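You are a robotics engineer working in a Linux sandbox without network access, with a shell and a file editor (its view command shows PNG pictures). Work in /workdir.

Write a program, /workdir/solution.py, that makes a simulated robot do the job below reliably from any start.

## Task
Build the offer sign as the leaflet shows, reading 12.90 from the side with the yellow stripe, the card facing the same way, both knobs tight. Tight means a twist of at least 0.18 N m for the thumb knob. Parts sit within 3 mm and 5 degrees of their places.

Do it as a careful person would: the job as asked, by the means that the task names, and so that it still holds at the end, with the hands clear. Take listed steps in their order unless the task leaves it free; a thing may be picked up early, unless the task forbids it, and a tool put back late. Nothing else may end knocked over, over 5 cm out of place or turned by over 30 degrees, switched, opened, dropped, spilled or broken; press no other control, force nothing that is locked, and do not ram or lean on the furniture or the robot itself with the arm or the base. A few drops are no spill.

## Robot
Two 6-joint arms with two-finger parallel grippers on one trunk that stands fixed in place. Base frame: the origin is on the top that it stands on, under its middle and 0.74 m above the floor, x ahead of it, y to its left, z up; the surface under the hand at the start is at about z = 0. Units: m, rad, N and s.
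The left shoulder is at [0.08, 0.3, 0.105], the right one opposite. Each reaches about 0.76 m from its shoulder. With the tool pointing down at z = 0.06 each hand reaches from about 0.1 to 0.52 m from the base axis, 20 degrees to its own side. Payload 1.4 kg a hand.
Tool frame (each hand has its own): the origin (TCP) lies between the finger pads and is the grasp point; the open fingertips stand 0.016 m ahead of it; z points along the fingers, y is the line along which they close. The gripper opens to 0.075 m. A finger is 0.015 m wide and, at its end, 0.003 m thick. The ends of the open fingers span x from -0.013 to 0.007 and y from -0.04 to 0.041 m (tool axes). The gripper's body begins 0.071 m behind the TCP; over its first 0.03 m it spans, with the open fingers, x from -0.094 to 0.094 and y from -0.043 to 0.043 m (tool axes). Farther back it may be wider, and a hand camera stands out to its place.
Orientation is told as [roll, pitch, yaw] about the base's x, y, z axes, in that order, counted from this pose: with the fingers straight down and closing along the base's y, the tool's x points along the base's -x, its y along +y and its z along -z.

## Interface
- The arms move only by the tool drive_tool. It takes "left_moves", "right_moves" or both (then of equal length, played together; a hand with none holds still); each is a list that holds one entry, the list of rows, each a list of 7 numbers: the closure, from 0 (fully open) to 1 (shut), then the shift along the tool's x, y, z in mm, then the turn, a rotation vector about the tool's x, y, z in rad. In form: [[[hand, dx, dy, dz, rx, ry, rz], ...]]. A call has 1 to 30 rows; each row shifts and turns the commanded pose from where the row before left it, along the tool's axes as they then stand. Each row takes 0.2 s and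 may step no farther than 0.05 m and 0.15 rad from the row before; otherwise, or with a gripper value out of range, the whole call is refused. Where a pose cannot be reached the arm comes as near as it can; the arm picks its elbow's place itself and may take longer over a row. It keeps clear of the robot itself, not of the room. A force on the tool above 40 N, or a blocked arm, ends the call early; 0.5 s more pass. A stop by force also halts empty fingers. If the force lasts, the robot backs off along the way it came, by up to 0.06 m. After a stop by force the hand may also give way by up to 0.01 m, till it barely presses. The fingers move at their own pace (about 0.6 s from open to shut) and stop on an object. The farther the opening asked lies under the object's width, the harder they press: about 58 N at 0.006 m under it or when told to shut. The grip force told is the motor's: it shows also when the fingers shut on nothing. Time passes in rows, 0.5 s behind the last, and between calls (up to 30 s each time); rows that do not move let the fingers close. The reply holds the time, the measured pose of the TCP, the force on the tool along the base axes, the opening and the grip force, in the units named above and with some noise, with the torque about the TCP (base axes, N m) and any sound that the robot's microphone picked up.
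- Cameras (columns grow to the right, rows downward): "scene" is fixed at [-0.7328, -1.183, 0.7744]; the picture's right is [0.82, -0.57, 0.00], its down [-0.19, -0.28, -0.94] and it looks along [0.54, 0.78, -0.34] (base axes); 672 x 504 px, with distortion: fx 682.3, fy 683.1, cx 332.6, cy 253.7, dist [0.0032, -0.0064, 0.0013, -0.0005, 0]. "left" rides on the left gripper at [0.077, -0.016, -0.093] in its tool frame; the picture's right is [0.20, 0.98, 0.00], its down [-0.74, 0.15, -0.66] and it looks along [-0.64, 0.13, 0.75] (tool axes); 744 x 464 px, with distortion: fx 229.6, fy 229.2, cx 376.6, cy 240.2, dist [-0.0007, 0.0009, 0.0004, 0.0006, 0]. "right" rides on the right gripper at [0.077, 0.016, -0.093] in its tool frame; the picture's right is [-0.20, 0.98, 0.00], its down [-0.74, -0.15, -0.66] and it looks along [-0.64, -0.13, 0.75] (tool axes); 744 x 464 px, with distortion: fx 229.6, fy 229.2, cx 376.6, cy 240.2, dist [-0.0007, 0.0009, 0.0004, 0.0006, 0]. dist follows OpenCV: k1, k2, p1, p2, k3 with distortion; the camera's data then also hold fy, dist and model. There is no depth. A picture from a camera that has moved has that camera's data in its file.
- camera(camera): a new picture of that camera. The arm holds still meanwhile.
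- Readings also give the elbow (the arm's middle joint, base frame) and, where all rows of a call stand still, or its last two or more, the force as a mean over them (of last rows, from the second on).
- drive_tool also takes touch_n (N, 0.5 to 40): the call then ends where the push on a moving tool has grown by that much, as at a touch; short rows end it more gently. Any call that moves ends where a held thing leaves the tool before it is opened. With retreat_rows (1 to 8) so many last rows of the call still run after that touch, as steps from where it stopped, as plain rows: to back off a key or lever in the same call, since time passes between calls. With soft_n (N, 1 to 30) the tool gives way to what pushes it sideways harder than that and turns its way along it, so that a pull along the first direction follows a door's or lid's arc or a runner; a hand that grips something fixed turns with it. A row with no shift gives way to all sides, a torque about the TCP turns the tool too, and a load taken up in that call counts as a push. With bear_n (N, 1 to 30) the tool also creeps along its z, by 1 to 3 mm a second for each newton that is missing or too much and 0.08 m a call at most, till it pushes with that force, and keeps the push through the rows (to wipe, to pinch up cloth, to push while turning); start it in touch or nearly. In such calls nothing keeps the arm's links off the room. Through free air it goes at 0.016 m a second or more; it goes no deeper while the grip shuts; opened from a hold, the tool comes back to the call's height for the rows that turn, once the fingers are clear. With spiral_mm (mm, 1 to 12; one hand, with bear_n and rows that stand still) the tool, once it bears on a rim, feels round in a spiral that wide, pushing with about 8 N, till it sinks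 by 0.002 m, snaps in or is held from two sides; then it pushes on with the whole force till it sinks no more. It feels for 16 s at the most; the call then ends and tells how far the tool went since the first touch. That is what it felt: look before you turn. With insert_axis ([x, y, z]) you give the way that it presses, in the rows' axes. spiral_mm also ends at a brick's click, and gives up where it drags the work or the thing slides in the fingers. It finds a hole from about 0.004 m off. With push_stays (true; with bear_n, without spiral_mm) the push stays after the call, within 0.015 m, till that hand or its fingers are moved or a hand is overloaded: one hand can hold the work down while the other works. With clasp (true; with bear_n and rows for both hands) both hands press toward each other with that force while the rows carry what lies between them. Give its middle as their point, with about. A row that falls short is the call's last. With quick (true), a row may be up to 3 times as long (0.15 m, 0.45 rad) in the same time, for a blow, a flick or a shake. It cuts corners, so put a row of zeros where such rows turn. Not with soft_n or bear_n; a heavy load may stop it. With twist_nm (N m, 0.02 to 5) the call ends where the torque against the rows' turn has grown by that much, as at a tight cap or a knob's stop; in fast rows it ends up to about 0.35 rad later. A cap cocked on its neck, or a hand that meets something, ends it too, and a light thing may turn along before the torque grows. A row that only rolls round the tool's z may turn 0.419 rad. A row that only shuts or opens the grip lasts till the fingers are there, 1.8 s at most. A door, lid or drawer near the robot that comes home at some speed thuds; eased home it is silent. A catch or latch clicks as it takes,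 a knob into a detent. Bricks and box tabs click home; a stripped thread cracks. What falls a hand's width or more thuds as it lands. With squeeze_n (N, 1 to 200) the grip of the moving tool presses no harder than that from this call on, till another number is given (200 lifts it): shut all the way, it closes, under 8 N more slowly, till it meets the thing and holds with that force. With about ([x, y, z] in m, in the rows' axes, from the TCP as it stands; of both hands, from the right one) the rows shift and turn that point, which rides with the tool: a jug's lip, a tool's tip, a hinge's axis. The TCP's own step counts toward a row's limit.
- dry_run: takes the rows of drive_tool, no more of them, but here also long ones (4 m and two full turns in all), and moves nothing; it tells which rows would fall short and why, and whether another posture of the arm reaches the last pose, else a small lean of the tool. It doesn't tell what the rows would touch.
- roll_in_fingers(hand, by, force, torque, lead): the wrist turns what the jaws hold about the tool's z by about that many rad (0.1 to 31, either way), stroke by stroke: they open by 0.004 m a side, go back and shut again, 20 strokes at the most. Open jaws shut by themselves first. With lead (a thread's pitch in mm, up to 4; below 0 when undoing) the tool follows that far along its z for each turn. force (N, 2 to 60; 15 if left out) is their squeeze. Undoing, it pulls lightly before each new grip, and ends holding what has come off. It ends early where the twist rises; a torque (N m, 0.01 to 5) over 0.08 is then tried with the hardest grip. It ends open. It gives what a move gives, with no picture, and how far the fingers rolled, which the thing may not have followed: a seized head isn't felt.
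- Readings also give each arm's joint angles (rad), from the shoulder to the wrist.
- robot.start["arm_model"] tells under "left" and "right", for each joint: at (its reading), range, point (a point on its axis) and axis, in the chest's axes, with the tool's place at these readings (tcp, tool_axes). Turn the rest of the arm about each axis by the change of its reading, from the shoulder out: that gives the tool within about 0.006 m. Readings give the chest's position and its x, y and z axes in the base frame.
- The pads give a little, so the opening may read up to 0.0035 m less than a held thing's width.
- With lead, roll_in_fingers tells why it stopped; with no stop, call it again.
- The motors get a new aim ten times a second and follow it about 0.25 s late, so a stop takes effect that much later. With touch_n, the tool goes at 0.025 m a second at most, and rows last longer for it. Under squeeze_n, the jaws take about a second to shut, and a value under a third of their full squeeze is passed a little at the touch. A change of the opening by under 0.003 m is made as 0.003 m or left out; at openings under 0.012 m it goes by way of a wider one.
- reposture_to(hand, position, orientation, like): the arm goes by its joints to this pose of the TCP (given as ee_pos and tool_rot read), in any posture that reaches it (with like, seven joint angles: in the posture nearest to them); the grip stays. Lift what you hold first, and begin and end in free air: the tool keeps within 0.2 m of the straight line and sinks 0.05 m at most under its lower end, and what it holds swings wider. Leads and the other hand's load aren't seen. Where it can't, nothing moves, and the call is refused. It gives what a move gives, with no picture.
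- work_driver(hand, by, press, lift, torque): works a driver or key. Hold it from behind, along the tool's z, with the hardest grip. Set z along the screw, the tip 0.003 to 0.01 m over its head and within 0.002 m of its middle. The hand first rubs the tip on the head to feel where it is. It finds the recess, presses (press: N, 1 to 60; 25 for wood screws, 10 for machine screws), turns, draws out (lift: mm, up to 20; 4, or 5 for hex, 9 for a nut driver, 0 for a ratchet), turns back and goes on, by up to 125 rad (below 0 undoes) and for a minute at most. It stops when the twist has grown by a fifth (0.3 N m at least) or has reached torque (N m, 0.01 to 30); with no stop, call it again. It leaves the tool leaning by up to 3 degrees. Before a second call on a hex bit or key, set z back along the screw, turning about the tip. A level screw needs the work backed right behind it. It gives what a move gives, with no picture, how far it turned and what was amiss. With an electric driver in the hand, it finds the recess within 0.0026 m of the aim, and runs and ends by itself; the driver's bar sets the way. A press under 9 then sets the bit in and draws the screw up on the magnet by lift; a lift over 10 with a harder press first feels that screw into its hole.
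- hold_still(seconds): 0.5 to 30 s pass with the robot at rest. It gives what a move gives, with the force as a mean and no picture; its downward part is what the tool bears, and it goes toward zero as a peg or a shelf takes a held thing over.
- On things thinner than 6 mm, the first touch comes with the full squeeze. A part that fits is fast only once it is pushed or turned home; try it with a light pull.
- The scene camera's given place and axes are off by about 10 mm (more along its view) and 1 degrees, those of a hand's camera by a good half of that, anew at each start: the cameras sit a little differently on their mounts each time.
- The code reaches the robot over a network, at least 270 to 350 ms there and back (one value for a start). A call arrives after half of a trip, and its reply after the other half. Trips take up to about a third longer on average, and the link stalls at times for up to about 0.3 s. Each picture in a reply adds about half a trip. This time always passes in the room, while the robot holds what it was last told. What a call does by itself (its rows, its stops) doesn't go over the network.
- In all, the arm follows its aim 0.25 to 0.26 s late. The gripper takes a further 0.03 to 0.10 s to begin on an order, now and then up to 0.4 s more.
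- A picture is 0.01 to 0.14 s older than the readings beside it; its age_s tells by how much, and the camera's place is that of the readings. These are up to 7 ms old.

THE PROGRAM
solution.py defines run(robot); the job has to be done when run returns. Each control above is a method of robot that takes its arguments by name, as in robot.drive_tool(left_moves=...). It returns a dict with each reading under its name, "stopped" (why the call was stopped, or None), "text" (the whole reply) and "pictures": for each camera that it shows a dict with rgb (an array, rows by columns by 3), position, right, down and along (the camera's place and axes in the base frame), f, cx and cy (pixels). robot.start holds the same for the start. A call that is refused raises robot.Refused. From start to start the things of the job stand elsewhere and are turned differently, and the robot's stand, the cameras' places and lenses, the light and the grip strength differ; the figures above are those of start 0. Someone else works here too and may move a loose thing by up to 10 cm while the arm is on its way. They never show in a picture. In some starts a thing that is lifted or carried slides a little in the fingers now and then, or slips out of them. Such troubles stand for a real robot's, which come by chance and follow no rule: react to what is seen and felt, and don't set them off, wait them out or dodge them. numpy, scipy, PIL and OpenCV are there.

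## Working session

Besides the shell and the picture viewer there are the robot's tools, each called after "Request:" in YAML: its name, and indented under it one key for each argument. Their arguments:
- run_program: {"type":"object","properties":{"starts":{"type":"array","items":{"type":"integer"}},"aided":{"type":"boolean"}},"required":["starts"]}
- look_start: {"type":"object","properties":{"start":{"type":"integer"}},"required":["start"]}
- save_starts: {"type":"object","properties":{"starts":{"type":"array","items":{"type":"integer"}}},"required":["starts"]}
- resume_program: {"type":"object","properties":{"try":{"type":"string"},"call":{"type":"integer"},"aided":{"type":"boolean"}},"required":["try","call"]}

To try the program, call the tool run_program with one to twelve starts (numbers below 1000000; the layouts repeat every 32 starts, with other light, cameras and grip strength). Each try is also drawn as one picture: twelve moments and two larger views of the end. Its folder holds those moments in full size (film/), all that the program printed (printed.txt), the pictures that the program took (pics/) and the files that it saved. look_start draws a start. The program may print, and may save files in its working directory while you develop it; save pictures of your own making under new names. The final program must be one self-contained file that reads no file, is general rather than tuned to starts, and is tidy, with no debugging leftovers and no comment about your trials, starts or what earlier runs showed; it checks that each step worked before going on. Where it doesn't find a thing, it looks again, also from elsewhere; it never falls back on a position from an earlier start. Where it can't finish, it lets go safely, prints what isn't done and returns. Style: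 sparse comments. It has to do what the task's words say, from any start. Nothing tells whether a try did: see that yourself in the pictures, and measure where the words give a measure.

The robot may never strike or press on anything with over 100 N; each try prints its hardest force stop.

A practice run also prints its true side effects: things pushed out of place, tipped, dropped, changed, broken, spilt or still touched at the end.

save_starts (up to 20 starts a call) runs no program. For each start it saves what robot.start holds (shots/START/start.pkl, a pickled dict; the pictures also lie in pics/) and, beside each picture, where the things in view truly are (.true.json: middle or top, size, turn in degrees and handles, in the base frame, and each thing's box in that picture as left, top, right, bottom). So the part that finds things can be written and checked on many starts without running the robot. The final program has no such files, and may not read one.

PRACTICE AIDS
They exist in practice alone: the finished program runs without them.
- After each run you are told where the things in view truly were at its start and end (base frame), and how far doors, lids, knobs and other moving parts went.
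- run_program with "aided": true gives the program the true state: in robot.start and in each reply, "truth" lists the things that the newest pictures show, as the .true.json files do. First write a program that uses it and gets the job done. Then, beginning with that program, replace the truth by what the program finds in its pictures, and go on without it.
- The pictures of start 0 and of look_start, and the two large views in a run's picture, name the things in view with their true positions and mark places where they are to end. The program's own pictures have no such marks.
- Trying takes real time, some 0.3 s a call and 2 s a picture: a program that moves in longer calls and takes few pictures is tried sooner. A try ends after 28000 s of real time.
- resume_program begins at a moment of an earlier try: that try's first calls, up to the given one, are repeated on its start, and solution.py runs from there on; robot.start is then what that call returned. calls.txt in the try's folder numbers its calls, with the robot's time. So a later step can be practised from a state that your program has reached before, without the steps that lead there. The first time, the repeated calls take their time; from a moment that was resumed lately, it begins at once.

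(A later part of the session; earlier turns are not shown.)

```bash
cd /workdir; awk '$1>=314 && $1<=345 || ($1=="ODD" && $2>=314 && $2<=345)' runs/028_start29/log.txt | cut -c1-330; cat > dev/r_guard.py <<'E'
def run(robot):
    robot=Rec(robot);robot.start=robot.hold_still(seconds=0.5)
    j=restore('/workdir/runs/035_start189/s3.pkl',robot)
    t=[x for x in j.tiles if x.name=='tile 2'][0];g=grasps_of(t.shape);out=[]
    JOB[0]=j
    for arm in j.arms: j.park(arm)
    for arm in j.arms:
        tools=t.T@g.poses;q=arm.solve(tools)
        ok=within_limits(q)&(tools[:,2,2]<0.05)&(apply(tools,HAND_CORNERS)[...,2].min(-1)>0.001)
        ks=np.flatnonzero(ok);print(arm.name,len(ks))
        for k in ks:
            rows=np.c_[np.zeros(12),rows_through(np.linspace(arm.aim,q[k],13))].round(9)
            try: text=robot._r.dry_run(**{arm.name+'_moves':[rows.tolist()]})['text']
            except robot.Refused as e: text='REFUSED '+str(e)
            out.append((arm.name,k,q[k],text))
    pickle.dump(out,open('guard.pkl','wb'))
E
python tools/build.py dev/common.py dev/r_guard.py
```

```text
 314 plan [ 2.7201 -1.      0.      0.    ] tile 2 bel [291.5, -52.4, 25.1] tilt [-4.8, -0.5] yaw -152.8 err [1.5, -0.4, 0.1] 0.2 t0
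 323 check [ 0.9722 -1.      0.9024  0.7455] tile 2 bel [291.5, -52.4, 25.1] tilt [-4.8, -0.5] yaw -152.8 err [1.5, -0.4, 0.1] 0.2 t0
 325 check [ 0.8611 -1.      0.9268  0.75  ] tile 2 bel [291.5, -52.4, 25.1] tilt [-4.9, -0.6] yaw -152.8 err [1.5, -0.4, 0.1] 0.2 t0
 327 at 0.902 tile 2 bel [291.5, -52.4, 25.2] tilt [-4.4, -0.4] yaw -152.8 err [1.5, -0.4, 0.2] 0.2 t0
 328 gap 0.0134
 330 lifted 0.8788 tile 2 bel [290.6, -52.3, 53.8] tilt [-1.1, 0.2] yaw -153.5 err [1.6, -0.3, -0.2] 0.5 t0 hand [1.6, -0.9, 23.5]
 333 watch 2.2137
 337 both [0.9118 1.    ] tile 2 bel [187.0, -21.8, 73.2] tilt [-3.9, 1.1] yaw 49.7 err [1.0, 0.2, 1.2] -0.3 t0 hand [3.6, 0.7, 24.5]
 342 check [ 1. -1. -1.] tile 2 bel [189.8, -21.6, 25.0] tilt [-0.1, -0.1] yaw 49.5 err [0.8, -0.6, 0.0] -0.5 t0
 342 plan [0.8384 1.     1.     0.    ] tile 2 bel [189.8, -21.6, 25.0] tilt [-0.1, -0.1] yaw 49.5 err [0.8, -0.6, 0.0] -0.5 t0
```

Request:
resume_program:
  try: "035_start189"
  call: 237
  aided: true

```text
start 189: the program ran to its end; ended at 899 s after 781 calls; force stops 0; side effects: none; picture: runs/036_start189/film.png
truly, at the start (base frame, m): tile rail middle [0.227, 0.35, 0.007], turned -75.0 degrees; card rail middle [0.332, 0.322, 0.01], turned -99.0 degrees; top rail middle [0.425, 0.464, 0.006], turned -73.0 degrees; sign post middle [0.295, 0.114, 0.091], turned -92.0 degrees; sign post middle [0.293, 0.054, 0.091], turned -92.0 degrees; offer card middle [0.338, 0.082, 0.043], turned -92.0 degrees; figure one tile middle [0.32, -0.062, 0.025], turned 112.0 degrees; figure two tile middle [0.148, -0.24, 0.025], turned 117.0 degrees; decimal point tile middle [0.407, -0.047, 0.025], turned -90.0 degrees; figure nine tile middle [0.268, -0.186, 0.025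], turned -159.0 degrees; figure zero tile middle [0.368, -0.149, 0.025], turned -27.0 degrees; thumb knob middle [0.508, 0.294, 0.01], turned 10.0 degrees; thumb knob middle [0.127, 0.432, 0.01], turned -14.0 degrees; figure three tile middle [0.265, -0.3, 0.025], turned -86.0 degrees; offer sign leaflet middle [0.574, -0.15, 0.133], turned -90.0 degrees; figure six tile middle [0.185, -0.23, 0.025], turned -92.0 degrees
truly, at the end (base frame, m): tile rail middle [0.2, 0.05, 0.047], turned -90.0 degrees; card rail middle [0.332, 0.322, 0.01], turned -99.0 degrees; top rail middle [0.425, 0.464, 0.006], turned -73.0 degrees; sign post middle [0.2, 0.15, 0.099], turned -90.0 degrees; sign post middle [0.2, -0.05, 0.099], turned -180.0 degrees; offer card middle [0.338, 0.082, 0.043], turned -93.0 degrees; figure one tile middle [0.32, -0.062, 0.025], turned 112.0 degrees; figure two tile middle [0.148, -0.24, 0.025], turned 117.0 degrees; decimal point tile middle [0.407, -0.047, 0.025], turned -90.0 degrees; figure nine tile middle [0.268, -0.186, 0.025], turned -159.0 degrees; figure zero tile middle [0.368, -0.149, 0.025], turned -27.0 degrees; thumb knob middle [0.508, 0.294, 0.01], turned 10.0 degrees; lane divider middle [0.22, -0.599, 0.026], turned -92.0 degrees; violet price fence middle [0.33, -0.615, 0.026], turned -90.0 degrees; lane divider middle [0.22, -0.693, 0.026], turned -91.0 degrees; figure three tile middle [0.265, -0.3, 0.025], turned -86.0 degrees
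left 146
right 629
```

```bash
cd /workdir; export OMP_NUM_THREADS=1; cat > dev/a2.py <<'E'
from off import *
import re,collections
j=restore('/workdir/runs/035_start189/s3.pkl')
t=[x for x in j.tiles if x.name=='tile 2'][0];g=grasps_of(t.shape)
out=pickle.load(open('/workdir/runs/036_start189/guard.pkl','rb'))
print(collections.Counter((a,"robot's body" in x,"no clear posture" in x,'other arm' in x,'every row' in x) for a,k,q,x in out))
for arm in j.arms:
    fc=j.fetch_costs(arm,t)
    for a,k,q,x in out:
        if a!=arm.name: continue
        ok=not("robot's body" in x and "no clear posture" in x)
        if ok and arm.name=='right' and g.widths[k]<0.02 or ok and np.isfinite(fc[k]) or arm.name=='left' and np.isfinite(fc[k]):
            print(a,k,ok,np.round(q,2),'w',g.widths[k],'tip',r1(apply(g.poses[k],TIP)),'feet',r1(gap_to_feet(arm,q[None])),round(fc[k],2),tightest(j,arm,t.T@g.poses[k],g.widths[k]+OPENING,[t],1),x[:90])
    best=[]
    for a,k,q,x in out:
        if a==arm.name and not("robot's body" in x and "no clear posture" in x):
            G=j.gaps(arm,q[None],g.widths[k]+OPENING,[j.obstacles([t])],working=True,alone=True)[0]
            best.append((round(G.min()*1000,1),k,r1(G),g.widths[k],r1(apply(g.poses[k],TIP)),np.round(q,2).tolist()))
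    for b in sorted(best)[::-1][:10]: print(b)
E
python dev/a2.py
```

```text
Counter({('right', True, True, False, False): 554, ('left', False, True, True, False): 110, ('right', False, False, False, True): 75, ('left', False, False, False, True): 20, ('left', True, True, False, False): 16})
left 1506 True [-1.52  0.51  1.79 -0.21  0.39  0.18] w 0.014 tip [-8.6, 0.0, 15.5] feet [-39.3] 1.81 [(np.float64(11.1), 'tile 6', [-5.5, 14.3, 14.5], np.float64(1.3))] left hand would fall short: row 12 (row 12: the arm would meet the other arm; short by 0.0
(np.float64(6.0), np.int64(1506), [6.9, 8.0, 245.1, 6.9, 6.0], np.float64(0.014), [-8.6, 0.0, 15.5], [-1.52, 0.51, 1.79, -0.21, 0.39, 0.18])
(np.float64(4.8), np.int64(1714), [4.8, 8.0, 245.1, 7.6, 9.4], np.float64(0.014), [0.0, 0.0, 15.5], [-1.53, 0.48, 1.83, -0.22, 0.39, 0.18])
(np.float64(4.1), np.int64(1610), [4.1, 8.0, 245.1, 7.2, 7.6], np.float64(0.014), [-4.3, 0.0, 15.5], [-1.52, 0.5, 1.81, -0.21, 0.39, 0.18])
(np.float64(4.1), np.int64(646), [4.1, 5.5, 245.1, 6.8, 7.9], np.float64(0.014), [-4.4, 0.0, 13.0], [-1.52, 0.5, 1.82, -0.22, 0.39, 0.18])
(np.float64(4.0), np.int64(1421), [4.0, 8.0, 245.1, 6.6, 4.4], np.float64(0.014), [-12.9, 0.0, 15.5], [-1.52, 0.52, 1.77, -0.2, 0.38, 0.18])
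(np.float64(3.9), np.int64(1818), [3.9, 8.0, 245.1, 8.0, 11.4], np.float64(0.014), [4.3, 0.0, 15.5], [-1.53, 0.47, 1.85, -0.22, 0.4, 0.18])
(np.float64(3.8), np.int64(1062), [3.8, 5.5, 245.1, 7.6, 11.7], np.float64(0.014), [4.4, 0.0, 13.0], [-1.53, 0.47, 1.86, -0.23, 0.4, 0.18])
(np.float64(3.7), np.int64(249), [3.7, 5.5, 245.1, 6.2, 4.7], np.float64(0.014), [-13.1, 0.0, 13.0], [-1.52, 0.53, 1.77, -0.21, 0.38, 0.18])
(np.float64(-1.2), np.int64(1814), [-1.2, 84.9, 211.7, 8.3, 1.4], np.float64(0.014), [4.3, 0.0, 15.5], [-1.46, 0.8, 0.99, 0.82, 0.2, 0.26])
(np.float64(-1.2), np.int64(1058), [-1.2, 82.4, 212.3, 7.8, 1.2], np.float64(0.014), [4.4, 0.0, 13.0], [-1.46, 0.8, 1.0, 0.8, 0.2, 0.26])
right 369 True [-0.41  0.1   2.49  1.15  0.4  -0.56] w 0.014 tip [-4.4, 0.0, -12.0] feet [-40.4] inf [(np.float64(1.7), 'tile 6', [5.0, 23.7, -25.0], np.float64(3.0))] every row is in reach
right 472 True [-0.46  0.22  2.44  1.23  0.44 -0.47] w 0.014 tip [-4.4, 0.0, -2.0] feet [-38.1] 1.1 [(np.float64(3.2), 'tile 6', [3.4, 16.6, -12.0], np.float64(3.6))] every row is in reach
right 480 True [-0.47  0.28  2.42  1.24  0.45 -0.44] w 0.014 tip [-4.4, 0.0, -2.0] feet [-37.9] 1.06 [(np.float64(3.7), 'tile 6', [3.4, 16.6, -12.0], np.float64(3.6))] every row is in reach
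right 575 True [-0.49  0.34  2.39  1.3   0.47 -0.39] w 0.014 tip [-4.4, 0.0, 7.0] feet [-36.6] inf [(np.float64(4.5), 'tile 6', [-1.5, 15.9, -4.0], np.float64(2.9))] every row is in reach
right 576 True [-0.46  0.19  2.42  1.27  0.44 -0.47] w 0.014 tip [-4.4, 0.0, 7.0] feet [-36.6] 0.99 [(np.float64(4.3), 'tile 6', [-1.5, 15.9, -4.0], np.float64(2.9))] every row is in reach
right 584 True [-0.47  0.25  2.41  1.28  0.45 -0.44] w 0.014 tip [-4.4, 0.0, 7.0] feet [-36.6] 1.0 [(np.float64(4.3), 'tile 6', [-1.5, 15.9, -4.0], np.float64(2.9))] every row is in reach
right 585 True [-0.48  0.29  2.4   1.29  0.46 -0.42] w 0.014 tip [-4.4, 0.0, 7.0] feet [-36.6] 1.05 [(np.float64(4.4), 'tile 6', [-1.5, 15.9, -4.0], np.float64(2.9))] every row is in reach
right 679 True [-0.49  0.32  2.38  1.33  0.47 -0.39] w 0.014 tip [-4.4, 0.0, 13.0] feet [-35.6] 1.23 [(np.float64(4.5), 'tile 6', [-1.5, 15.9, -4.0], np.float64(2.9))] every row is in reach
right 680 True [-0.46  0.17  2.42  1.3   0.44 -0.47] w 0.014 tip [-4.4, 0.0, 13.0] feet [-35.3] 1.0 [(np.float64(4.4), 'tile 6', [-1.5, 15.9, -4.0], np.float64(2.9))] every row is in reach
right 688 True [-0.47  0.23  2.4   1.31  0.45 -0.44] w 0.014 tip [-4.4, 0.0, 13.0] feet [-35.4] 1.09 [(np.float64(4.3), 'tile 6', [-1.5, 15.9, -4.0], np.float64(2.9))] every row is in reach
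right 689 True [-0.48  0.27  2.39  1.32  0.46 -0.42] w 0.014 tip [-4.4, 0.0, 13.0] feet [-35.5] 1.15 [(np.float64(4.4), 'tile 6', [-1.5, 15.9, -4.0], np.float64(2.9))] every row is in reach
right 888 True [-0.43  0.2   2.47  1.21  0.45 -0.5 ] w 0.014 tip [4.4, 0.0, -2.0] feet [-42.3] inf [(np.float64(-0.8), 'tile 6', [1.5, 18.5, -21.0], np.float64(5.5))] every row is in reach
right 896 True [-0.45  0.26  2.45  1.22  0.47 -0.46] w 0.014 tip [4.4, 0.0, -2.0] feet [-42.1] inf [(np.float64(-0.3), 'tile 6', [1.5, 18.5, -21.0], np.float64(5.5))] every row is in reach
right 991 True [-0.47  0.32  2.42  1.28  0.49 -0.41] w 0.014 tip [4.4, 0.0, 7.0] feet [-40.9] 1.42 [(np.float64(2.9), 'tile 6', [-3.4, 16.6, -12.0], np.float64(3.6))] every row is in reach
right 1000 True [-0.45  0.23  2.44  1.26  0.47 -0.46] w 0.014 tip [4.4, 0.0, 7.0] feet [-40.8] 1.23 [(np.float64(3.0), 'tile 6', [-3.4, 16.6, -12.0], np.float64(3.6))] every row is in reach
right 1001 True [-0.46  0.27  2.43  1.27  0.48 -0.44] w 0.014 tip [4.4, 0.0, 7.0] feet [-40.8] 1.23 [(np.float64(2.9), 'tile 6', [-3.4, 16.6, -12.0], np.float64(3.6))] every row is in reach
right 1095 True [-0.47  0.3   2.41  1.31  0.49 -0.41] w 0.014 tip [4.4, 0.0, 13.0] feet [-39.9] 1.31 [(np.float64(3.3), 'tile 6', [-3.4, 16.6, -12.0], np.float64(3.6))] every row is in reach
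right 1105 True [-0.46  0.25  2.42  1.3   0.48 -0.44] w 0.014 tip [4.4, 0.0, 13.0] feet [-39.7] 1.24 [(np.float64(3.7), 'tile 6', [-3.4, 16.6, -12.0], np.float64(3.6))] every row is in reach
right 1305 True [-0.44  0.3   2.45  1.26  0.51 -0.43] w 0.014 tip [13.1, 0.0, 7.0] feet [-44.8] inf [(np.float64(-0.9), 'tile 6', [-6.3, 18.5, -21.0], np.float64(5.5))] every row is in reach
right 1539 True [-0.5   0.32  2.36  1.35  0.46 -0.38] w 0.014 tip [-8.6, 0.0, 15.5] feet [-33.0] 1.26 [(np.float64(5.5), 'tile 6', [-1.4, 15.3, 3.0], np.float64(2.3))] every row is in reach
right 1540 True [-0.47  0.17  2.4   1.32  0.43 -0.46] w 0.014 tip [-8.6, 0.0, 15.5] feet [-32.6] 1.01 [(np.float64(5.6), 'tile 6', [-1.4, 15.3, 3.0], np.float64(2.3))] every row is in reach
right 1548 True [-0.49  0.23  2.38  1.33  0.44 -0.43] w 0.014 tip [-8.6, 0.0, 15.5] feet [-32.7] 1.1 [(np.float64(5.5), 'tile 6', [-1.4, 15.3, 3.0], np.float64(2.3))] every row is in reach
right 1549 True [-0.49  0.27  2.37  1.33  0.45 -0.41] w 0.014 tip [-8.6, 0.0, 15.5] feet [-32.8] 1.17 [(np.float64(5.5), 'tile 6', [-1.4, 15.3, 3.0], np.float64(2.3))] every row is in reach
right 1643 True [-0.49  0.31  2.38  1.34  0.47 -0.39] w 0.014 tip [-4.3, 0.0, 15.5] feet [-35.2] 1.29 [(np.float64(4.6), 'tile 6', [-1.5, 15.9, -4.0], np.float64(2.9))] every row is in reach
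right 1644 True [-0.46  0.16  2.41  1.31  0.44 -0.47] w 0.014 tip [-4.3, 0.0, 15.5] feet [-34.7] 1.05 [(np.float64(5.2), 'tile 6', [-1.5, 15.9, -4.0], np.float64(2.9))] every row is in reach
right 1652 True [-0.47  0.22  2.4   1.32  0.45 -0.44] w 0.014 tip [-4.3, 0.0, 15.5] feet [-34.9] 1.14 [(np.float64(4.8), 'tile 6', [-1.5, 15.9, -4.0], np.float64(2.9))] every row is in reach
right 1653 True [-0.48  0.26  2.39  1.33  0.46 -0.42] w 0.014 tip [-4.3, 0.0, 15.5] feet [-35.0] 1.2 [(np.float64(4.7), 'tile 6', [-1.5, 15.9, -4.0], np.float64(2.9))] every row is in reach
right 1747 True [-0.48  0.3   2.39  1.33  0.48 -0.4 ] w 0.014 tip [0.0, 0.0, 15.5] feet [-37.3] 1.32 [(np.float64(4.3), 'tile 6', [-7.1, 15.9, -4.0], np.float64(2.9))] every row is in reach
right 1756 True [-0.46  0.21  2.41  1.31  0.46 -0.45] w 0.014 tip [0.0, 0.0, 15.5] feet [-37.0] 1.17 [(np.float64(4.3), 'tile 6', [-7.1, 15.9, -4.0], np.float64(2.9))] every row is in reach
right 1757 True [-0.47  0.25  2.41  1.32  0.47 -0.43] w 0.014 tip [0.0, 0.0, 15.5] feet [-37.1] 1.24 [(np.float64(4.3), 'tile 6', [-7.1, 15.9, -4.0], np.float64(2.9))] every row is in reach
right 1851 True [-0.47  0.29  2.41  1.32  0.49 -0.41] w 0.014 tip [4.3, 0.0, 15.5] feet [-39.4] 1.36 [(np.float64(4.3), 'tile 6', [-10.2, 16.6, -12.0], np.float64(3.6))] every row is in reach
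right 1861 True [-0.46  0.24  2.42  1.31  0.48 -0.44] w 0.014 tip [4.3, 0.0, 15.5] feet [-39.2] 1.27 [(np.float64(4.1), 'tile 6', [-10.2, 16.6, -12.0], np.float64(3.6))] every row is in reach
right 1955 True [-0.45  0.28  2.43  1.31  0.5  -0.42] w 0.014 tip [8.6, 0.0, 15.5] feet [-41.3] 1.39 [(np.float64(2.9), 'tile 6', [-10.2, 16.6, -12.0], np.float64(3.6))] every row is in reach
(np.float64(9.1), np.int64(1549), [12.2, 23.3, 40.3, 9.1, 35.0], np.float64(0.014), [-8.6, 0.0, 15.5], [-0.49, 0.27, 2.37, 1.33, 0.45, -0.41])
(np.float64(9.1), np.int64(1548), [12.2, 30.6, 42.2, 9.1, 35.0], np.float64(0.014), [-8.6, 0.0, 15.5], [-0.49, 0.23, 2.38, 1.33, 0.44, -0.43])
(np.float64(9.1), np.int64(1540), [12.3, 37.2, 45.3, 9.1, 35.0], np.float64(0.014), [-8.6, 0.0, 15.5], [-0.47, 0.17, 2.4, 1.32, 0.43, -0.46])
(np.float64(9.0), np.int64(1539), [12.1, 13.2, 38.0, 9.0, 35.0], np.float64(0.014), [-8.6, 0.0, 15.5], [-0.5, 0.32, 2.36, 1.35, 0.46, -0.38])
(np.float64(8.4), np.int64(1652), [10.6, 30.6, 42.7, 8.4, 35.0], np.float64(0.014), [-4.3, 0.0, 15.5], [-0.47, 0.22, 2.4, 1.32, 0.45, -0.44])
(np.float64(8.4), np.int64(1644), [11.3, 37.2, 45.9, 8.4, 35.0], np.float64(0.014), [-4.3, 0.0, 15.5], [-0.46, 0.16, 2.41, 1.31, 0.44, -0.47])
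(np.float64(8.3), np.int64(1653), [10.3, 23.5, 40.7, 8.3, 35.0], np.float64(0.014), [-4.3, 0.0, 15.5], [-0.48, 0.26, 2.39, 1.33, 0.46, -0.42])
(np.float64(8.3), np.int64(1643), [10.1, 13.5, 38.2, 8.3, 35.0], np.float64(0.014), [-4.3, 0.0, 15.5], [-0.49, 0.31, 2.38, 1.34, 0.47, -0.39])
(np.float64(8.2), np.int64(689), [9.6, 21.0, 40.8, 8.2, 35.0], np.float64(0.014), [-4.4, 0.0, 13.0], [-0.48, 0.27, 2.39, 1.32, 0.46, -0.42])
(np.float64(8.2), np.int64(688), [9.5, 28.1, 42.8, 8.2, 35.0], np.float64(0.014), [-4.4, 0.0, 13.0], [-0.47, 0.23, 2.4, 1.31, 0.45, -0.44])
```

```bash
cd /workdir; cat tools/ed.py; sed -n 1,30p src/a_geom.py; python - <<'E'
import sys;sys.path.insert(0,'tools')
from ed import *
sub('k_','    def best_plan(','    def free_spots(','''    def best_plan(self, thing, options):
        """The cheapest of (cost, arm, grasp's index, seat) whose approach and retreat are free too."""
        grasps = grasps_of(thing.shape)

        def serves(arm, k, T=thing.T):
            tool = T @ grasps.poses[k]
            if self.way_out(arm, thing, T, tool, grasps.widths[k] + OPENING) is None:
                return False
            return gap_to_feet(arm, arm.solve(tool[None]))[0] > 0.03 or self.drive.allows(arm, arm.solve(tool))

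        fetches = cache(serves)
        options = sorted((option for option in options if option[0] < np.inf), key=lambda option: option[0])
        for cost, arm, k, seat in itertools.islice((option for option in options if fetches(*option[1:3])), 60):
            if serves(arm, k, seat.poses()[-1]):
                return Plan(cost, arm, grasps.poses[k], grasps.widths[k], seat)
        return None

''')
E
grep -v ODD runs/035_start185/log.txt | sed -n '/the price/,$p' | cut -c1-190
```

```text
def _p(p): return p if '/' in p else __import__('glob').glob('/workdir/src/'+p+'*.py')[0]
def sub(p,a,b,new):
    p=_p(p);s=open(p).read();assert s.count(a)==1,(p,a,s.count(a));i=s.index(a);j=s.index(b,i+1) if b else len(s);open(p,'w').write(s[:i]+new+s[j:])
def rep(p,a,b,n=1):
    p=_p(p);s=open(p).read();assert s.count(a)==n,(p,a,s.count(a));open(p,'w').write(s.replace(a,b))
"""Build the offer sign: posts, tile rail, 12.90, card rail, card, top rail and two knobs."""
import copy
import itertools
from collections import namedtuple
from contextlib import suppress
from functools import cache, cached_property, partial

import cv2
import numpy as np
from scipy.linalg import block_diag
from scipy.optimize import linear_sum_assignment
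from scipy.spatial.transform import Rotation

EX, EY, EZ = np.eye(3)
MM = 0.001
RNG = np.random.default_rng(0)


class Failure(Exception):
    """The job can't be finished."""


class OutOfReach(Failure):
    """A thing can neither be grasped nor drawn nearer."""


class RowUpset(Failure):
    """A tile that had been fitted has left its place."""


===== the price call 272 cpu 60 clock 654.3
 273 plan [1.3115 1.     1.     0.    ] tile . bel [250.2, -200.9, 25.1] tilt [-1.4, 3.2] yaw 0.6 err [1.2, -0.9, 0.1] -1.4 t0
 280 check [ 0.8065 -1.      0.9737] tile . bel [249.8, -200.5, 25.2] tilt [-1.4, 3.3] yaw 0.7 err [0.8, -0.5, 0.2] -1.3 t0
 282 check [0.8205 0.8235 0.9773] tile . bel [249.8, -200.5, 25.2] tilt [-1.7, 3.0] yaw 0.7 err [0.8, -0.5, 0.2] -1.3 t0
 284 at None tile . bel [249.8, -200.5, 25.2] tilt [-1.7, 2.4] yaw 0.7 err [0.8, -0.5, 0.2] -1.3 t0
 287 residual [ 0.0014  0.0002 -0.0007]
 287 residual [ 0.0014  0.0002 -0.0007]
 288 gap 0.0163
 290 lifted None tile . bel [249.0, -200.0, 47.6] tilt [17.1, -20.2] yaw 0.4 err [1.0, 0.0, 0.6] -0.6 t1 hand [-0.7, 1.1, 15.2]
 292 watch 1.9864
 296 both [1.     0.8261] tile . bel [-4.1, -33.1, 114.0] tilt [-2.0, 9.5] yaw 0.8 err [-0.1, -0.1, 1.0] -0.2 t1 hand [0.2, -0.1, 14.9]
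 299 both [0.9545 0.875 ] tile . bel [-4.1, -34.6, 86.1] tilt [8.1, 15.1] yaw -0.0 err [-0.1, 0.4, 0.1] -0.0 t1 hand [0.7, -0.0, 14.2]
 305 both [0.8947 0.8333] tile . bel [-4.0, -33.8, 86.9] tilt [1.3, 2.2] yaw 0.0 err [-0.0, 0.2, -0.1] 0.0 t0 hand [0.3, 0.0, 14.3]
 306 down 0.014 -0.0005 tile . bel [-3.9, -16.3, 86.2] tilt [1.1, 3.0] yaw -0.3 err [0.1, 0.7, 0.2] -0.3 t1 hand [0.8, 0.1, 14.6]
 307 down 0.010 0.0003 tile . bel [-3.2, 0.1, 82.9] tilt [2.0, 1.1] yaw -0.4 err [-0.2, 1.1, -0.1] -0.4 t1 hand [1.2, -0.1, 14.4]
 308 down 0.010 0.0006 tile . bel [-3.6, -0.3, 83.2] tilt [1.6, 4.8] yaw -0.3 err [0.4, 0.7, 0.2] -0.3 t1 hand [0.8, 0.5, 14.7]
 309 down 0.000 0.0003 tile . bel [-3.6, 0.5, 72.9] tilt [2.3, 4.2] yaw -0.3 err [0.4, 1.5, -0.1] -0.3 t1 hand [1.6, 0.4, 14.5]
 313 both [0.9333 0.8529] tile . bel [-3.7, -0.9, 74.3] tilt [-1.7, 1.8] yaw -0.2 err [0.3, 0.1, 1.3] -0.2 t0
 313 plan [0.9632 1.     1.     0.    ] tile 2 bel [213.3, 4.9, 24.9] tilt [-2.0, -2.6] yaw 136.5 err [1.3, 0.9, -0.1] -3.5 t0
 319 check [0.9184 0.8333 0.9836] tile 2 bel [213.0, 4.8, 24.9] tilt [-0.8, -3.4] yaw 140.0 err [1.0, 0.8, -0.1] -0.0 t0
 321 check [0.9818 0.9091 1.    ] tile 2 bel [212.9, 4.9, 24.9] tilt [0.2, -4.1] yaw 140.0 err [0.9, 0.9, -0.1] -0.0 t0
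 323 at None tile 2 bel [212.8, 4.9, 24.8] tilt [0.9, -4.0] yaw 140.0 err [0.8, 0.9, -0.2] 0.0 t0
 326 residual [ 0.0004 -0.0002 -0.0022]
 326 residual [ 0.0004 -0.0002 -0.0022]
 327 gap 0.0134
 329 lifted None tile 2 bel [211.6, 5.4, 47.1] tilt [-2.4, 4.3] yaw 140.0 err [-0.4, 1.4, 0.1] 0.0 t1 hand [-2.9, 1.1, 26.2]
 332 watch 2.285
 336 both [0.9167 0.8485] tile 2 bel [-40.5, -0.3, 147.6] tilt [-18.5, 12.6] yaw 0.1 err [-0.5, 0.7, 1.6] 0.1 t1 hand [-3.0, -0.5, 26.1]
 339 both [0.7941 0.9062] tile 2 bel [-35.6, -0.9, 129.9] tilt [-8.3, 1.1] yaw -0.5 err [0.4, 0.1, 0.9] -0.5 t1 hand [-2.3, -0.0, 25.1]
 347 both [0.8824 0.875 ] tile 2 bel [-37.2, 0.2, 128.5] tilt [3.6, 4.7] yaw 0.4 err [-0.2, 0.2, 1.5] 0.4 t0 hand [-2.7, 0.0, 25.8]
 353 both [0.8529 0.875 ] tile 2 bel [-35.5, -0.6, 128.8] tilt [-2.2, 5.3] yaw -0.3 err [0.5, 0.4, 0.8] -0.3 t0 hand [-2.3, -0.3, 25.0]
 359 both [0.8529 0.875 ] tile 2 bel [-36.3, -0.3, 128.9] tilt [2.1, 3.7] yaw -0.1 err [-0.3, -0.3, 0.9] -0.1 t1 hand [-2.9, 0.4, 25.1]
 360 down 0.010 -0.0007 tile 2 bel [-35.1, -2.0, 82.2] tilt [5.5, 7.9] yaw -0.0 err [-0.1, 1.0, 1.2] -0.0 t1 hand [-2.7, -0.9, 25.3]
 361 down 0.010 0.0 tile 2 bel [-29.6, -0.3, 82.9] tilt [0.5, 1.3] yaw -0.2 err [0.4, 0.7, 0.9] -0.2 t0 hand [-2.2, -0.5, 25.0]
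 362 down 0.000 0.0013 tile 2 bel [-30.0, -0.3, 74.1] tilt [4.2, 2.7] yaw -0.2 err [-0.0, 0.7, 1.1] -0.2 t0 hand [-2.6, -0.6, 25.3]
 366 both [0.9524 0.9318] tile 2 bel [-30.2, -0.5, 73.5] tilt [-1.8, 0.3] yaw -0.6 err [-0.2, 0.5, 0.5] -0.6 t0
 366 plan [ 1.3904 -1.      1.      0.    ] tile 9 bel [406.8, 59.1, 24.7] tilt [-3.8, -3.0] yaw -103.7 err [1.8, 1.1, -0.3] 0.3 t0
 373 check [ 0.9574 -1.      0.9636] tile 9 bel [406.7, 59.1, 24.7] tilt [-3.9, -3.7] yaw -103.7 err [1.7, 1.1, -0.3] 0.3 t0
 375 check [ 0.9091 -1.      1.    ] tile 9 bel [406.7, 59.1, 24.7] tilt [-3.9, -3.8] yaw -103.7 err [1.7, 1.1, -0.3] 0.3 t0
 377 at None tile 9 bel [406.7, 59.2, 24.7] tilt [-3.8, -3.7] yaw -103.7 err [1.7, 1.2, -0.3] 0.3 t0
 377 residual [ 0.0002 -0.0004 -0.0003]
 377 residual [ 0.0002 -0.0004 -0.0003]
 378 gap 0.0133
 380 lifted None tile 9 bel [408.1, 57.7, 49.0] tilt [-4.9, 29.1] yaw -103.4 err [2.1, 2.7, -1.0] -0.4 t1 hand [-8.2, 1.2, 31.9]
 382 watch 2.8766
 386 both [0.8333 0.9677] tile 9 bel [54.7, -10.2, 147.6] tilt [-80.9, 25.6] yaw 1.6 err [0.7, 0.8, 0.6] 0.6 t4 hand [-7.7, 0.8, 33.6]
 389 both [0.8654 0.9167] tile 9 bel [28.0, -0.2, 126.7] tilt [-0.3, 10.9] yaw 0.1 err [-0.0, -0.2, 0.7] 1.1 t1 hand [-7.0, -0.2, 33.4]
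 397 both [0.9815 0.8333] tile 9 bel [28.7, 1.1, 130.5] tilt [7.0, -0.9] yaw -0.3 err [0.7, 0.1, 0.5] 0.7 t2 hand [-7.5, 0.1, 33.2]
 404 both [0.9808 0.7917] tile 9 bel [29.2, -0.4, 129.1] tilt [-0.1, 0.9] yaw -0.2 err [0.2, 0.6, 1.1] 0.8 t1 hand [-6.9, 0.6, 33.8]
 405 down 0.010 -0.0022 tile 9 bel [27.0, 0.4, 80.6] tilt [0.4, 6.1] yaw -0.3 err [1.0, 1.4, 0.6] 0.7 t1 hand [-7.8, 1.4, 33.5]
 409 down 0.010 0.0034 tile 9 bel [24.2, 0.5, 86.2] tilt [4.2, -7.2] yaw -0.1 err [0.2, 0.5, 1.2] 0.9 t2 hand [-6.8, 0.5, 33.9]
 410  wiggled 0.004 tile 9 bel [23.3, 1.6, 86.8] tilt [5.4, -7.6] yaw -0.2 err [1.3, 0.6, -0.2] 0.8 t2 hand [-8.4, 0.6, 32.9]
 411  wiggled 0.0008 tile 9 bel [22.3, -2.5, 83.6] tilt [-2.0, -2.4] yaw -0.0 err [0.3, -1.5, 0.6] 1.0 t1 hand [-7.2, -1.5, 33.4]
 412 down 0.000 0.0013 tile 9 bel [22.6, -0.6, 74.1] tilt [4.9, -4.8] yaw -0.2 err [0.6, 0.4, 0.1] 0.8 t2 hand [-7.6, 0.4, 32.9]
 416 both [1.     0.9524] tile 9 bel [21.6, -0.4, 73.2] tilt [4.3, 1.7] yaw -0.4 err [-0.4, 0.6, 0.2] 0.6 t0
 416 plan [ 2.9827 -1.      0.      0.    ] tile 1 bel [175.5, -120.4, 25.0] tilt [-2.6, 3.2] yaw -125.9 err [0.5, -0.4, 0.0] 0.1 t0
 422 check [0.9574 0.898 ] tile 1 bel [175.5, -120.4, 25.1] tilt [-2.5, 3.1] yaw -125.9 err [0.5, -0.4, 0.1] 0.1 t0
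 424 check [0.9643 0.9796] tile 1 bel [175.5, -120.4, 25.1] tilt [-2.2, 3.1] yaw -126.0 err [0.5, -0.4, 0.1] 0.0 t0
 426 at None tile 1 bel [175.5, -120.4, 25.1] tilt [-1.9, 3.1] yaw -126.0 err [0.5, -0.4, 0.1] 0.0 t0
 427 residual [-0.0001 -0.0004 -0.0004]
 427 residual [-0.0001 -0.0004 -0.0004]
 428 gap 0.0303
 430 lifted None tile 1 bel [175.1, -119.8, 53.1] tilt [-1.7, 5.1] yaw -126.0 err [0.1, 0.2, 0.1] -0.0 t0 hand [-0.7, 0.1, 14.6]
 432 watch 2.1173
 436 both [1. 1.] tile 1 bel [456.9, 66.6, 73.9] tilt [17.0, 0.4] yaw -87.2 err [0.9, 1.6, -0.1] -0.2 t1 hand [-0.9, 1.4, 14.0]
 441 check [1.     0.8421] tile 1 bel [457.9, 64.3, 25.0] tilt [0.6, 0.2] yaw -87.3 err [1.9, 1.3, 0.0] 0.7 t0
 442 plan [ 1.4986 -1.      1.      0.    ] tile 1 bel [457.9, 64.3, 25.0] tilt [0.6, 0.2] yaw -87.3 err [1.9, 1.3, 0.0] 0.7 t0
 448 check [0.8846 0.8696] tile 1 bel [457.6, 64.4, 25.0] tilt [0.7, -0.6] yaw -87.5 err [1.6, 1.4, -0.0] 0.5 t0
 450 check [0.8621 0.9231] tile 1 bel [457.4, 64.5, 25.0] tilt [0.6, -1.0] yaw -87.4 err [1.4, 1.5, -0.0] 0.6 t0
 452 at None tile 1 bel [457.4, 64.5, 25.0] tilt [-0.0, -1.0] yaw -87.4 err [1.4, 1.5, 0.0] 0.6 t0
 453 residual [-0.0002  0.0003 -0.0003]
 453 residual [-0.0002  0.0003 -0.0003]
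 454 gap 0.0134
 456 lifted None tile 1 bel [457.5, 65.9, 54.0] tilt [2.1, -6.9] yaw -87.6 err [0.5, 1.9, -0.0] 0.4 t0 hand [19.7, 0.7, 21.0]
 458 watch 1.9587
 462 both [0.9524 1.    ] tile 1 bel [-57.2, -2.2, 159.5] tilt [14.1, 0.9] yaw -0.3 err [0.8, 0.8, 0.5] 0.7 t1 hand [18.9, 0.9, 22.1]
 465 both [1.     0.9412] tile 1 bel [-66.5, -1.2, 129.5] tilt [-6.3, 3.2] yaw -0.1 err [0.5, -0.2, 0.5] -0.1 t0 hand [19.1, -0.1, 21.5]
 473 both [1.     0.9216] tile 1 bel [-71.4, -0.2, 130.7] tilt [11.9, 0.6] yaw 0.1 err [0.6, -0.2, 0.7] 0.1 t1 hand [19.0, -0.0, 21.8]
 481 both [0.925  0.9318] tile 1 bel [-68.9, 2.1, 122.8] tilt [-14.1, 5.0] yaw -0.2 err [0.1, 0.1, 0.8] 0.8 t0 hand [19.6, 0.2, 21.7]
 489 both [0.8077 0.8293] tile 1 bel [-69.3, -1.5, 120.1] tilt [-13.8, 14.2] yaw 0.5 err [0.7, 0.5, 1.1] 0.5 t0 hand [19.1, 0.9, 22.3]
 496 down 0.010 -0.0032 tile 1 bel [-72.0, 0.4, 79.7] tilt [-5.6, 4.2] yaw -0.1 err [0.0, -1.6, 0.7] 0.9 t1 hand [19.4, -1.2, 21.6]
 500 down 0.010 -0.0032 tile 1 bel [-63.9, 1.7, 79.7] tilt [4.9, 8.2] yaw 0.0 err [0.1, -1.3, 0.7] 1.0 t1 hand [19.3, -1.0, 21.6]
 501 down 0.000 0.0069 tile 1 bel [-64.0, 1.6, 79.7] tilt [17.7, 3.0] yaw 0.1 err [-0.0, -1.4, 0.7] 1.1 t2 hand [19.4, -1.1, 21.6]
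 502  wiggled 0.0069 tile 1 bel [-65.3, 0.8, 79.8] tilt [16.1, -3.6] yaw 0.5 err [-0.3, -2.2, 0.8] 0.5 t2 hand [19.7, -1.9, 21.4]
 503  wiggled 0.007 tile 1 bel [-63.2, 1.5, 79.8] tilt [15.9, 1.3] yaw 0.1 err [-0.2, -2.5, 0.8] 1.1 t1 hand [19.7, -2.2, 21.5]
 504  wiggled 0.0055 tile 1 bel [-62.5, 3.4, 78.4] tilt [12.9, 1.2] yaw 0.1 err [-0.5, -2.6, -0.6] 1.1 t1 hand [19.0, -2.3, 20.3]
 504 trouble: the tile 1 does not go in None tile 1 bel [-62.5, 3.4, 78.4] tilt [12.9, 1.2] yaw 0.1 err [-0.5, -2.6, -0.6] 1.1 t1 hand [19.0, -2.3, 20.3]
 507 both [0.9744 0.84  ] tile 1 bel [-62.9, 7.8, 132.9] tilt [14.0, -11.2] yaw -0.3 err [0.1, -0.2, 0.9] 0.7 t2 hand [19.9, -0.0, 21.4]
 511 watch 2.1652
 515 both [1.   0.86] tile 1 bel [120.1, -98.8, 72.9] tilt [-1.3, -1.2] yaw -8.2 err [0.1, 0.2, 0.9] 0.8 t1 hand [19.8, 0.3, 21.7]
 520 check [0.9167] tile 1 bel [113.3, -94.9, 25.0] tilt [0.2, 0.0] yaw -8.4 err [-0.7, 0.1, 0.0] 0.6 t0
 520 plan None tile . bel [-15.3, -1.4, 73.4] tilt [19.9, 39.1] yaw -0.5 err [9.7, -0.4, 0.4] -0.5 t0
 520 plan None tile . bel [-15.3, -1.4, 73.4] tilt [19.9, 39.1] yaw -0.5 err [9.7, -0.4, 0.4] -0.5 t0
Traceback (most recent call last):
  File "solution.py", line 3121, in drive_steps
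    step();dump(job,'s%d.pkl'%k,None if k==0 else 3)
    ~~~~^^
  File "solution.py", line 2919, in fit_tiles
    self.install(tile, seats)
    ~~~~~~~~~~~~^^^^^^^^^^^^^
  File "solution.py", line 2877, in install
    raise OutOfReach(f"the {thing.name} is out of reach")
<run_path>.OutOfReach: the tile . is out of reach
```

```bash
cd /workdir; cat src/e_belief.py; sed -n 1,60p src/j2_read.py; sed -n 1,75p src/j1_survey.py; cat dev/z3.py | head -30
```

```text
# ---------------------------------------------------------------- what is where

ON_TABLE = np.array([6, 6, 0.2, 2, 2, 80]) * 1e-3
FOUND = np.array([2, 2, 0.2, 2, 2, 50]) * 1e-3
SNUG = np.diag([0.3, 0.3, 0.3, 3, 3, 3]) ** 2 * 1e-6
STANDING = np.array([1.5, 1.5, 0.3, 10, 10, 20]) * 1e-3


class Thing:
    """A part with its pose: in the tool's frame while an arm holds it, else in the room's."""

    def __init__(self, name, shape, slots):
        self.name, self.shape, self.slots = name, shape, slots
        self.T, self.arm = None, None

    def pose(self):
        return self.arm.tool() @ self.T if self.arm else self.T

    def scatter(self, spread, pivot=None):
        """The covariance of a shift, and of a turn about pivot, by so much."""
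        moves = twists(np.eye(3), np.zeros(3) if pivot is None else pivot - pos(self.T)) * spread
        return moves @ moves.T

    def boxes(self, T=None):
        T = self.pose() if T is None else T
        return [(T @ frame(box[:3]), box[3:]) for box in self.shape.boxes]


class Belief:
    """One Kalman filter over both arms' calibration and the poses of all things."""

    def __init__(self):
        self.arms = [Arm("left", 0), Arm("right", CAL_MEAN.size)]
        self.things = []
        self.cov = np.diag(np.tile(CAL_SPREAD.ravel(), 2) ** 2)

    def known(self):
        return [thing for thing in self.things if thing.T is not None]

    def add(self, name, shape):
        thing = Thing(name, shape, len(self.cov) + np.arange(6))
        self.things.append(thing)
        self.cov = np.pad(self.cov, (0, 6))
        return thing

    def snapshot(self):
        return self.cov.copy(), [arm.cal.copy() for arm in self.arms], [thing.T for thing in self.things]

    def restore(self, snapshot):
        self.cov, cals, poses = copy.deepcopy(snapshot)
        for arm, cal in zip(self.arms, cals):
            arm.cal = cal
        for thing, T in zip(self.things, poses):
            thing.T = T

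    def put(self, thing, T, spread=ON_TABLE, arm=None, pivot=None):
        thing.T, thing.arm = T, arm
        self.cov[thing.slots] = self.cov[:, thing.slots] = 0
        self.loosen(thing, thing.scatter(spread, pivot))

    def loosen(self, thing, cov):
        self.cov[np.ix_(thing.slots, thing.slots)] += cov

    def pin(self, thing):
        """Take a thing's pose as exact, so that all else is counted from it."""
        self.correct(np.eye(len(self.cov))[thing.slots], 1e10 * np.eye(6), np.zeros(6))

    def wander(self, arm, q):
        """What the calibration does not explain fades as the arm moves on."""
        keep = 0.97 * np.exp(-abs(q - arm.seen_at).sum() / 0.6)
        slots = arm.slots[DRIFT]
        arm.cal[DRIFT] *= keep
        self.cov[slots] *= keep
        self.cov[:, slots] *= keep
        self.cov[slots, slots] += (1 - keep ** 2) * CAL_SPREAD[DRIFT] ** 2
        arm.seen_at = q.copy()

    def tool_twists(self, arm, q, way):
        J = np.zeros((6, len(self.cov)))
        J[:, arm.slots[:MOUNT]] = arm.jacobian(q, way)[:, None] * arm.terms(q, way)
        J[:, arm.slots[MOUNT]] = twists(np.eye(3), pos(arm.mount()))
        return J

    def seen_from(self, picture, thing):
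        """How the filter's state moves a thing against a picture's camera."""
        J = -self.tool_twists(picture.arm, picture.q, picture.way)
        J[:, picture.arm.slots[LENS]] = -twists(axes(picture.tool()), pos(picture.pose()))
        place = pos(thing.pose())
        if thing.arm:
            J += self.tool_twists(thing.arm, thing.arm.q, thing.arm.way)
        J[:, thing.slots] = twists(axes(thing.arm.tool()) if thing.arm else np.eye(3), place)
        return twists(np.eye(3), -place) @ J

    def shift(self, change):
        for arm in self.arms:
            arm.cal += change[arm.slots]
        for thing in self.known():
            thing.T = nudged(thing.T, change[thing.slots])

    def correct(self, J, information, pull):
        """Take in a measurement of J @ state, given as information and information @ value."""
        cross = self.cov @ J.T
        gain = cross @ np.linalg.inv(np.eye(6) + information @ J @ cross)
        self.cov -= gain @ information @ cross.T
        self.cov = (self.cov + self.cov.T) / 2
        self.shift(gain @ pull)
# ---------------------------------------------------------------- reading the tiles

def oval(x, z, half_width, half_height):
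    return rot(2, np.arange(17) * np.pi / 8)[:, :2, 0] * (half_width, half_height) + (x, z)


# The pen strokes of the figures, in mm from the middle of a tile's face.
STROKES = {"1": [[(-6, 8), (0.5, 12), (0.5, -11)], [(-7, -11), (8, -11)]],
           "2": [[(-6.5, 6.5), (-5, 10), (0, 11.5), (4.5, 10), (6.2, 6), (4.5, 2), (-4, -5.5), (-6.8, -11), (7.5, -11)]],
           "3": [[(-6.5, 7), (-4.5, 10.5), (0, 11.5), (4.5, 10), (6, 6), (4, 2), (-1.5, 0.5), (4, -1), (6.7, -5.5),
                  (5, -10), (0, -11.7), (-5, -10.2), (-7, -6.5)]],
           "9": [oval(-0.3, 4.3, 6.3, 7), [(6.5, 4), (6.5, -3), (4.5, -9.5), (0, -11.7), (-4, -10.5), (-6, -7.5)]],
           "0": [oval(0, 0, 6.5, 11.6)], ".": [oval(0, -11, 1, 1)]}
STROKES["6"] = [-np.array(stroke) for stroke in STROKES["9"]]
MARKS, PRICE = "".join(STROKES), "12.90"


@cache
def figure(mark):
    """The ink on a face, a pixel to the mm."""
    ink = np.zeros((47 * 8, 33 * 8), np.uint8)
    lines = [np.int32((np.array(stroke) * [1, -1] + [16.5, 23.5]) * 8) for stroke in STROKES[mark]]
    cv2.polylines(ink, lines, False, 255, 32)
    return cv2.resize(ink, (33, 47), interpolation=cv2.INTER_AREA).astype(np.float32) / 255


def misfits(picture, T, reach, boxes):
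    """How much worse than a blank each mark fits the front of a tile at T, over reach mm to either side."""
    face = apply(T, grid(range(18, -19, -1), [-7], range(-reach, reach + 1))[:, ::-1] * MM)
    ray = apply(inv(T), pos(picture.pose())) + 0.007 * EY
    u = picture.pixels(apply(inv(picture.pose()), face)).reshape(37, -1, 2)
    steps = np.array([u[18, 1] - u[18, 0], u[19, 0] - u[18, 0]])
    area = abs(np.linalg.det(steps))
    if ray[1] > -0.2 * norm(ray) or area < 0.14 or in_sight(picture, face[::7], boxes).mean() < 0.93:
        return np.zeros(len(MARKS))
    r, g, _ = cv2.split(picture.sample(u))
    ink = (r - g) / np.median(r)
    ink = (ink - ink.mean()).ravel()
    blur = np.exp(-0.5 * (norm(grid(range(-8, 9), range(-8, 9))[:, ::-1] @ steps) / 0.85) ** 2).reshape(17, 17)
    costs = []
    for mark in MARKS:
        model = cv2.filter2D(figure(mark), -1, blur / blur.sum())[:, 13 - reach:20 + reach]
        models = np.lib.stride_tricks.sliding_window_view(model, u.shape[:2]).reshape(-1, ink.size)
        models = models - models.mean(1, keepdims=True)
        depth = np.clip(models @ ink / (norm(models) ** 2 + 1e-6), 0.25, 0.8)
        costs.append(((ink - depth[:, None] * models) ** 2).mean(1).min())
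    return 10 * min(area, 0.6) * np.log((np.array(costs) + 2e-4) / ((ink ** 2).mean() + 2e-4))


class Reader(Surveyor):
    """Tells the tiles apart, and their fronts from their backs."""

    def facings(self, tile, upright=True):
        """The poses that look the same as a tile's own but for the print."""
        turns = rot(2, np.arange(0, 4, 1 if tile.shape is TILES["."] else 2) * QUARTER)
        return tile.T @ frame(R=turns if upright else np.concatenate([turns, turns @ rot(1, np.pi)]))

    def doubts(self, tile, poses):
        reach, boxes = (5 if tile.shape is TILES["."] else 12), self.boxes([tile])
        return np.array([sum(misfits(picture, T, reach, boxes) for picture in self.pictures) for T in poses])
# ---------------------------------------------------------------- looking the table over

# Postures of the left arm, high and close to its shoulder, for use before anything is known.
FIRST_LOOKS = np.array([[0.35, -0.55, 1.5, 1.43, 0.2, -1.8], [-0.1, -0.5, 1.5, 1.43, 0.5, -1.85],
                        [-0.6, -0.3, 1.25, 1.44, -0.12, 1.6], [0, -0.4, 1.45, 1.43, -0.5, 1.6],
                        [0.45, -0.55, 1.5, 1.43, -0.5, 1.6], [1.2, -0.5, 1.63, 1.3, -0.59, 1.58]])
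BENCH = block((-0.62, 0.53), (-0.33, 0.47), (-1, 1))
IN_HOLDER = {CARD: [(0, 0.024, 0.031)], POST: [(-0.03, -0.02, 0.079), (0.03, -0.02, 0.079)]}


class Surveyor(Planner):
    """Moves the cameras about to find the parts and to calibrate the arms on them."""

    def __init__(self, robot):
        super().__init__()
        self.drive, self.pictures = Driver(robot, self.arms), []
        self.holder, self.leaflet = self.add("holder", HOLDER), self.add("leaflet", LEAFLET)
        self.card, self.posts = self.add("card", CARD), [self.add("post", POST) for _ in range(2)]
        self.rails = [self.add("tile rail", TILE_RAIL), self.add("card rail", CARD_RAIL), self.add("top rail", TOP_RAIL)]
        self.tiles = [self.add("tile", TILES["2"]) for _ in TILES]
        self.knobs = [self.add("knob", KNOB) for _ in range(2)]
        self.stowed, self.tumbled = [*self.posts, self.card], set()

    def go(self, arm, q):
        self.drive.travel(arm, self.route(arm, q))

    def visit(self, arm, q):
        """Go to a viewpoint; one that can't be got to is not offered again."""
        try:
            self.go(arm, q)
        except Astray:
            raise
        except Trouble:
            self.pools[arm] = self.pools[arm][norm(self.pools[arm] - q) > 0.4]
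            return False
        return True

    def park(self, arm):
        if abs(arm.q - mirrored(arm, PARK)).max() > 0.06:
            self.go(arm, mirrored(arm, PARK))
        if arm.closure and not arm.held:
            self.drive.grip(arm, FULL_GAP)

    def snap(self, arm):
        self.pictures = self.pictures[-35:] + [self.drive.picture(arm)]
        return self.pictures[-1]

    def look(self, arm, things=None):
        return self.take_in(self.snap(arm), things)

    def best_view(self, points, merit, skip=()):
        """Take a picture of points with whichever camera can show them best. Gives its posture, None if neither can."""
        (q, worth), arm = max(((self.viewpoint(arm, points, merit, skip), arm) for arm in self.arms),
                              key=lambda option: option[0][1])
        if worth < 0.1:
            return None
        self.park(self.other(arm))
        if self.visit(arm, q):
            self.take_in(self.snap(arm), skip=skip)
        return q

    def vacant(self, points, margin=0):
        """Which points are clear of all known things, and on the bench by margin."""
        inside = (abs(apply(inv(self.base.T @ BENCH[0]), points.reshape(-1, 3))) < BENCH[1] - margin).all(1)
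        return inside.reshape(points.shape[:-1]) & (gaps_to_boxes(points, 0, self.boxes()) > 0.004)

    def first_looks(self):
        for arm in self.arms:
            self.drive.rise(arm)
            self.park(arm)
        for arm in self.arms:
            for q in mirrored(arm, FIRST_LOOKS):
                self.go(arm, q)
                self.snap(arm)
            blurred = copy.copy(self.pictures[-1])
from off import *
for s,m in ((132,'2'),(158,'9')):
    j=restore(f'runs/034_start{s}/fail.pkl');t=[x for x in j.tiles if x.name[-1]==m][0]
    print(s,[(x.name,r1(pos(x.T)[:2]),round(np.degrees(yaw_of(x.T)))) for x in j.known() if norm(pos(x.T)-pos(t.T))<0.2])
    g=grasps_of(t.shape)
    for arm in j.arms:
        print(arm.name,np.round(arm.cal[OFFSET],3))
        tools=t.T@g.poses;q=arm.solve(tools);q2=arm.solve(shifted(tools,LIFT[0]))
        ok=within_limits(q)&within_limits(q2)&(tools[:,2,2]<.05);print(' in limits',ok.sum(),'loose',(within_limits(q,0.01)&within_limits(q2,0.01)&(tools[:,2,2]<.05)).sum())
        ks=np.flatnonzero(within_limits(q,0.01)&(tools[:,2,2]<.05))
        if not len(ks): continue
        G=j.gaps(arm,q[ks],g.widths[ks]+OPENING,[j.obstacles([t])],working=True,alone=True)
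        hc=j.hold_costs(arm,t,lifted(t.T));print(' finite',np.isfinite(hc).sum())
        for i in np.argsort(-G.min(1))[:8]:
            k=ks[i];print('  ',ok[k],r1(G[i]),'w',g.widths[k],'tip',r1(apply(g.poses[k],TIP)),'z',tools[k,:3,2].round(2),q[k].round(2),hc[k].round(1),j.way_out(arm,t,t.T,tools[k],g.widths[k]+OPENING) is not None,tightest(j,arm,tools[k],g.widths[k]+OPENING,[t],1))
```

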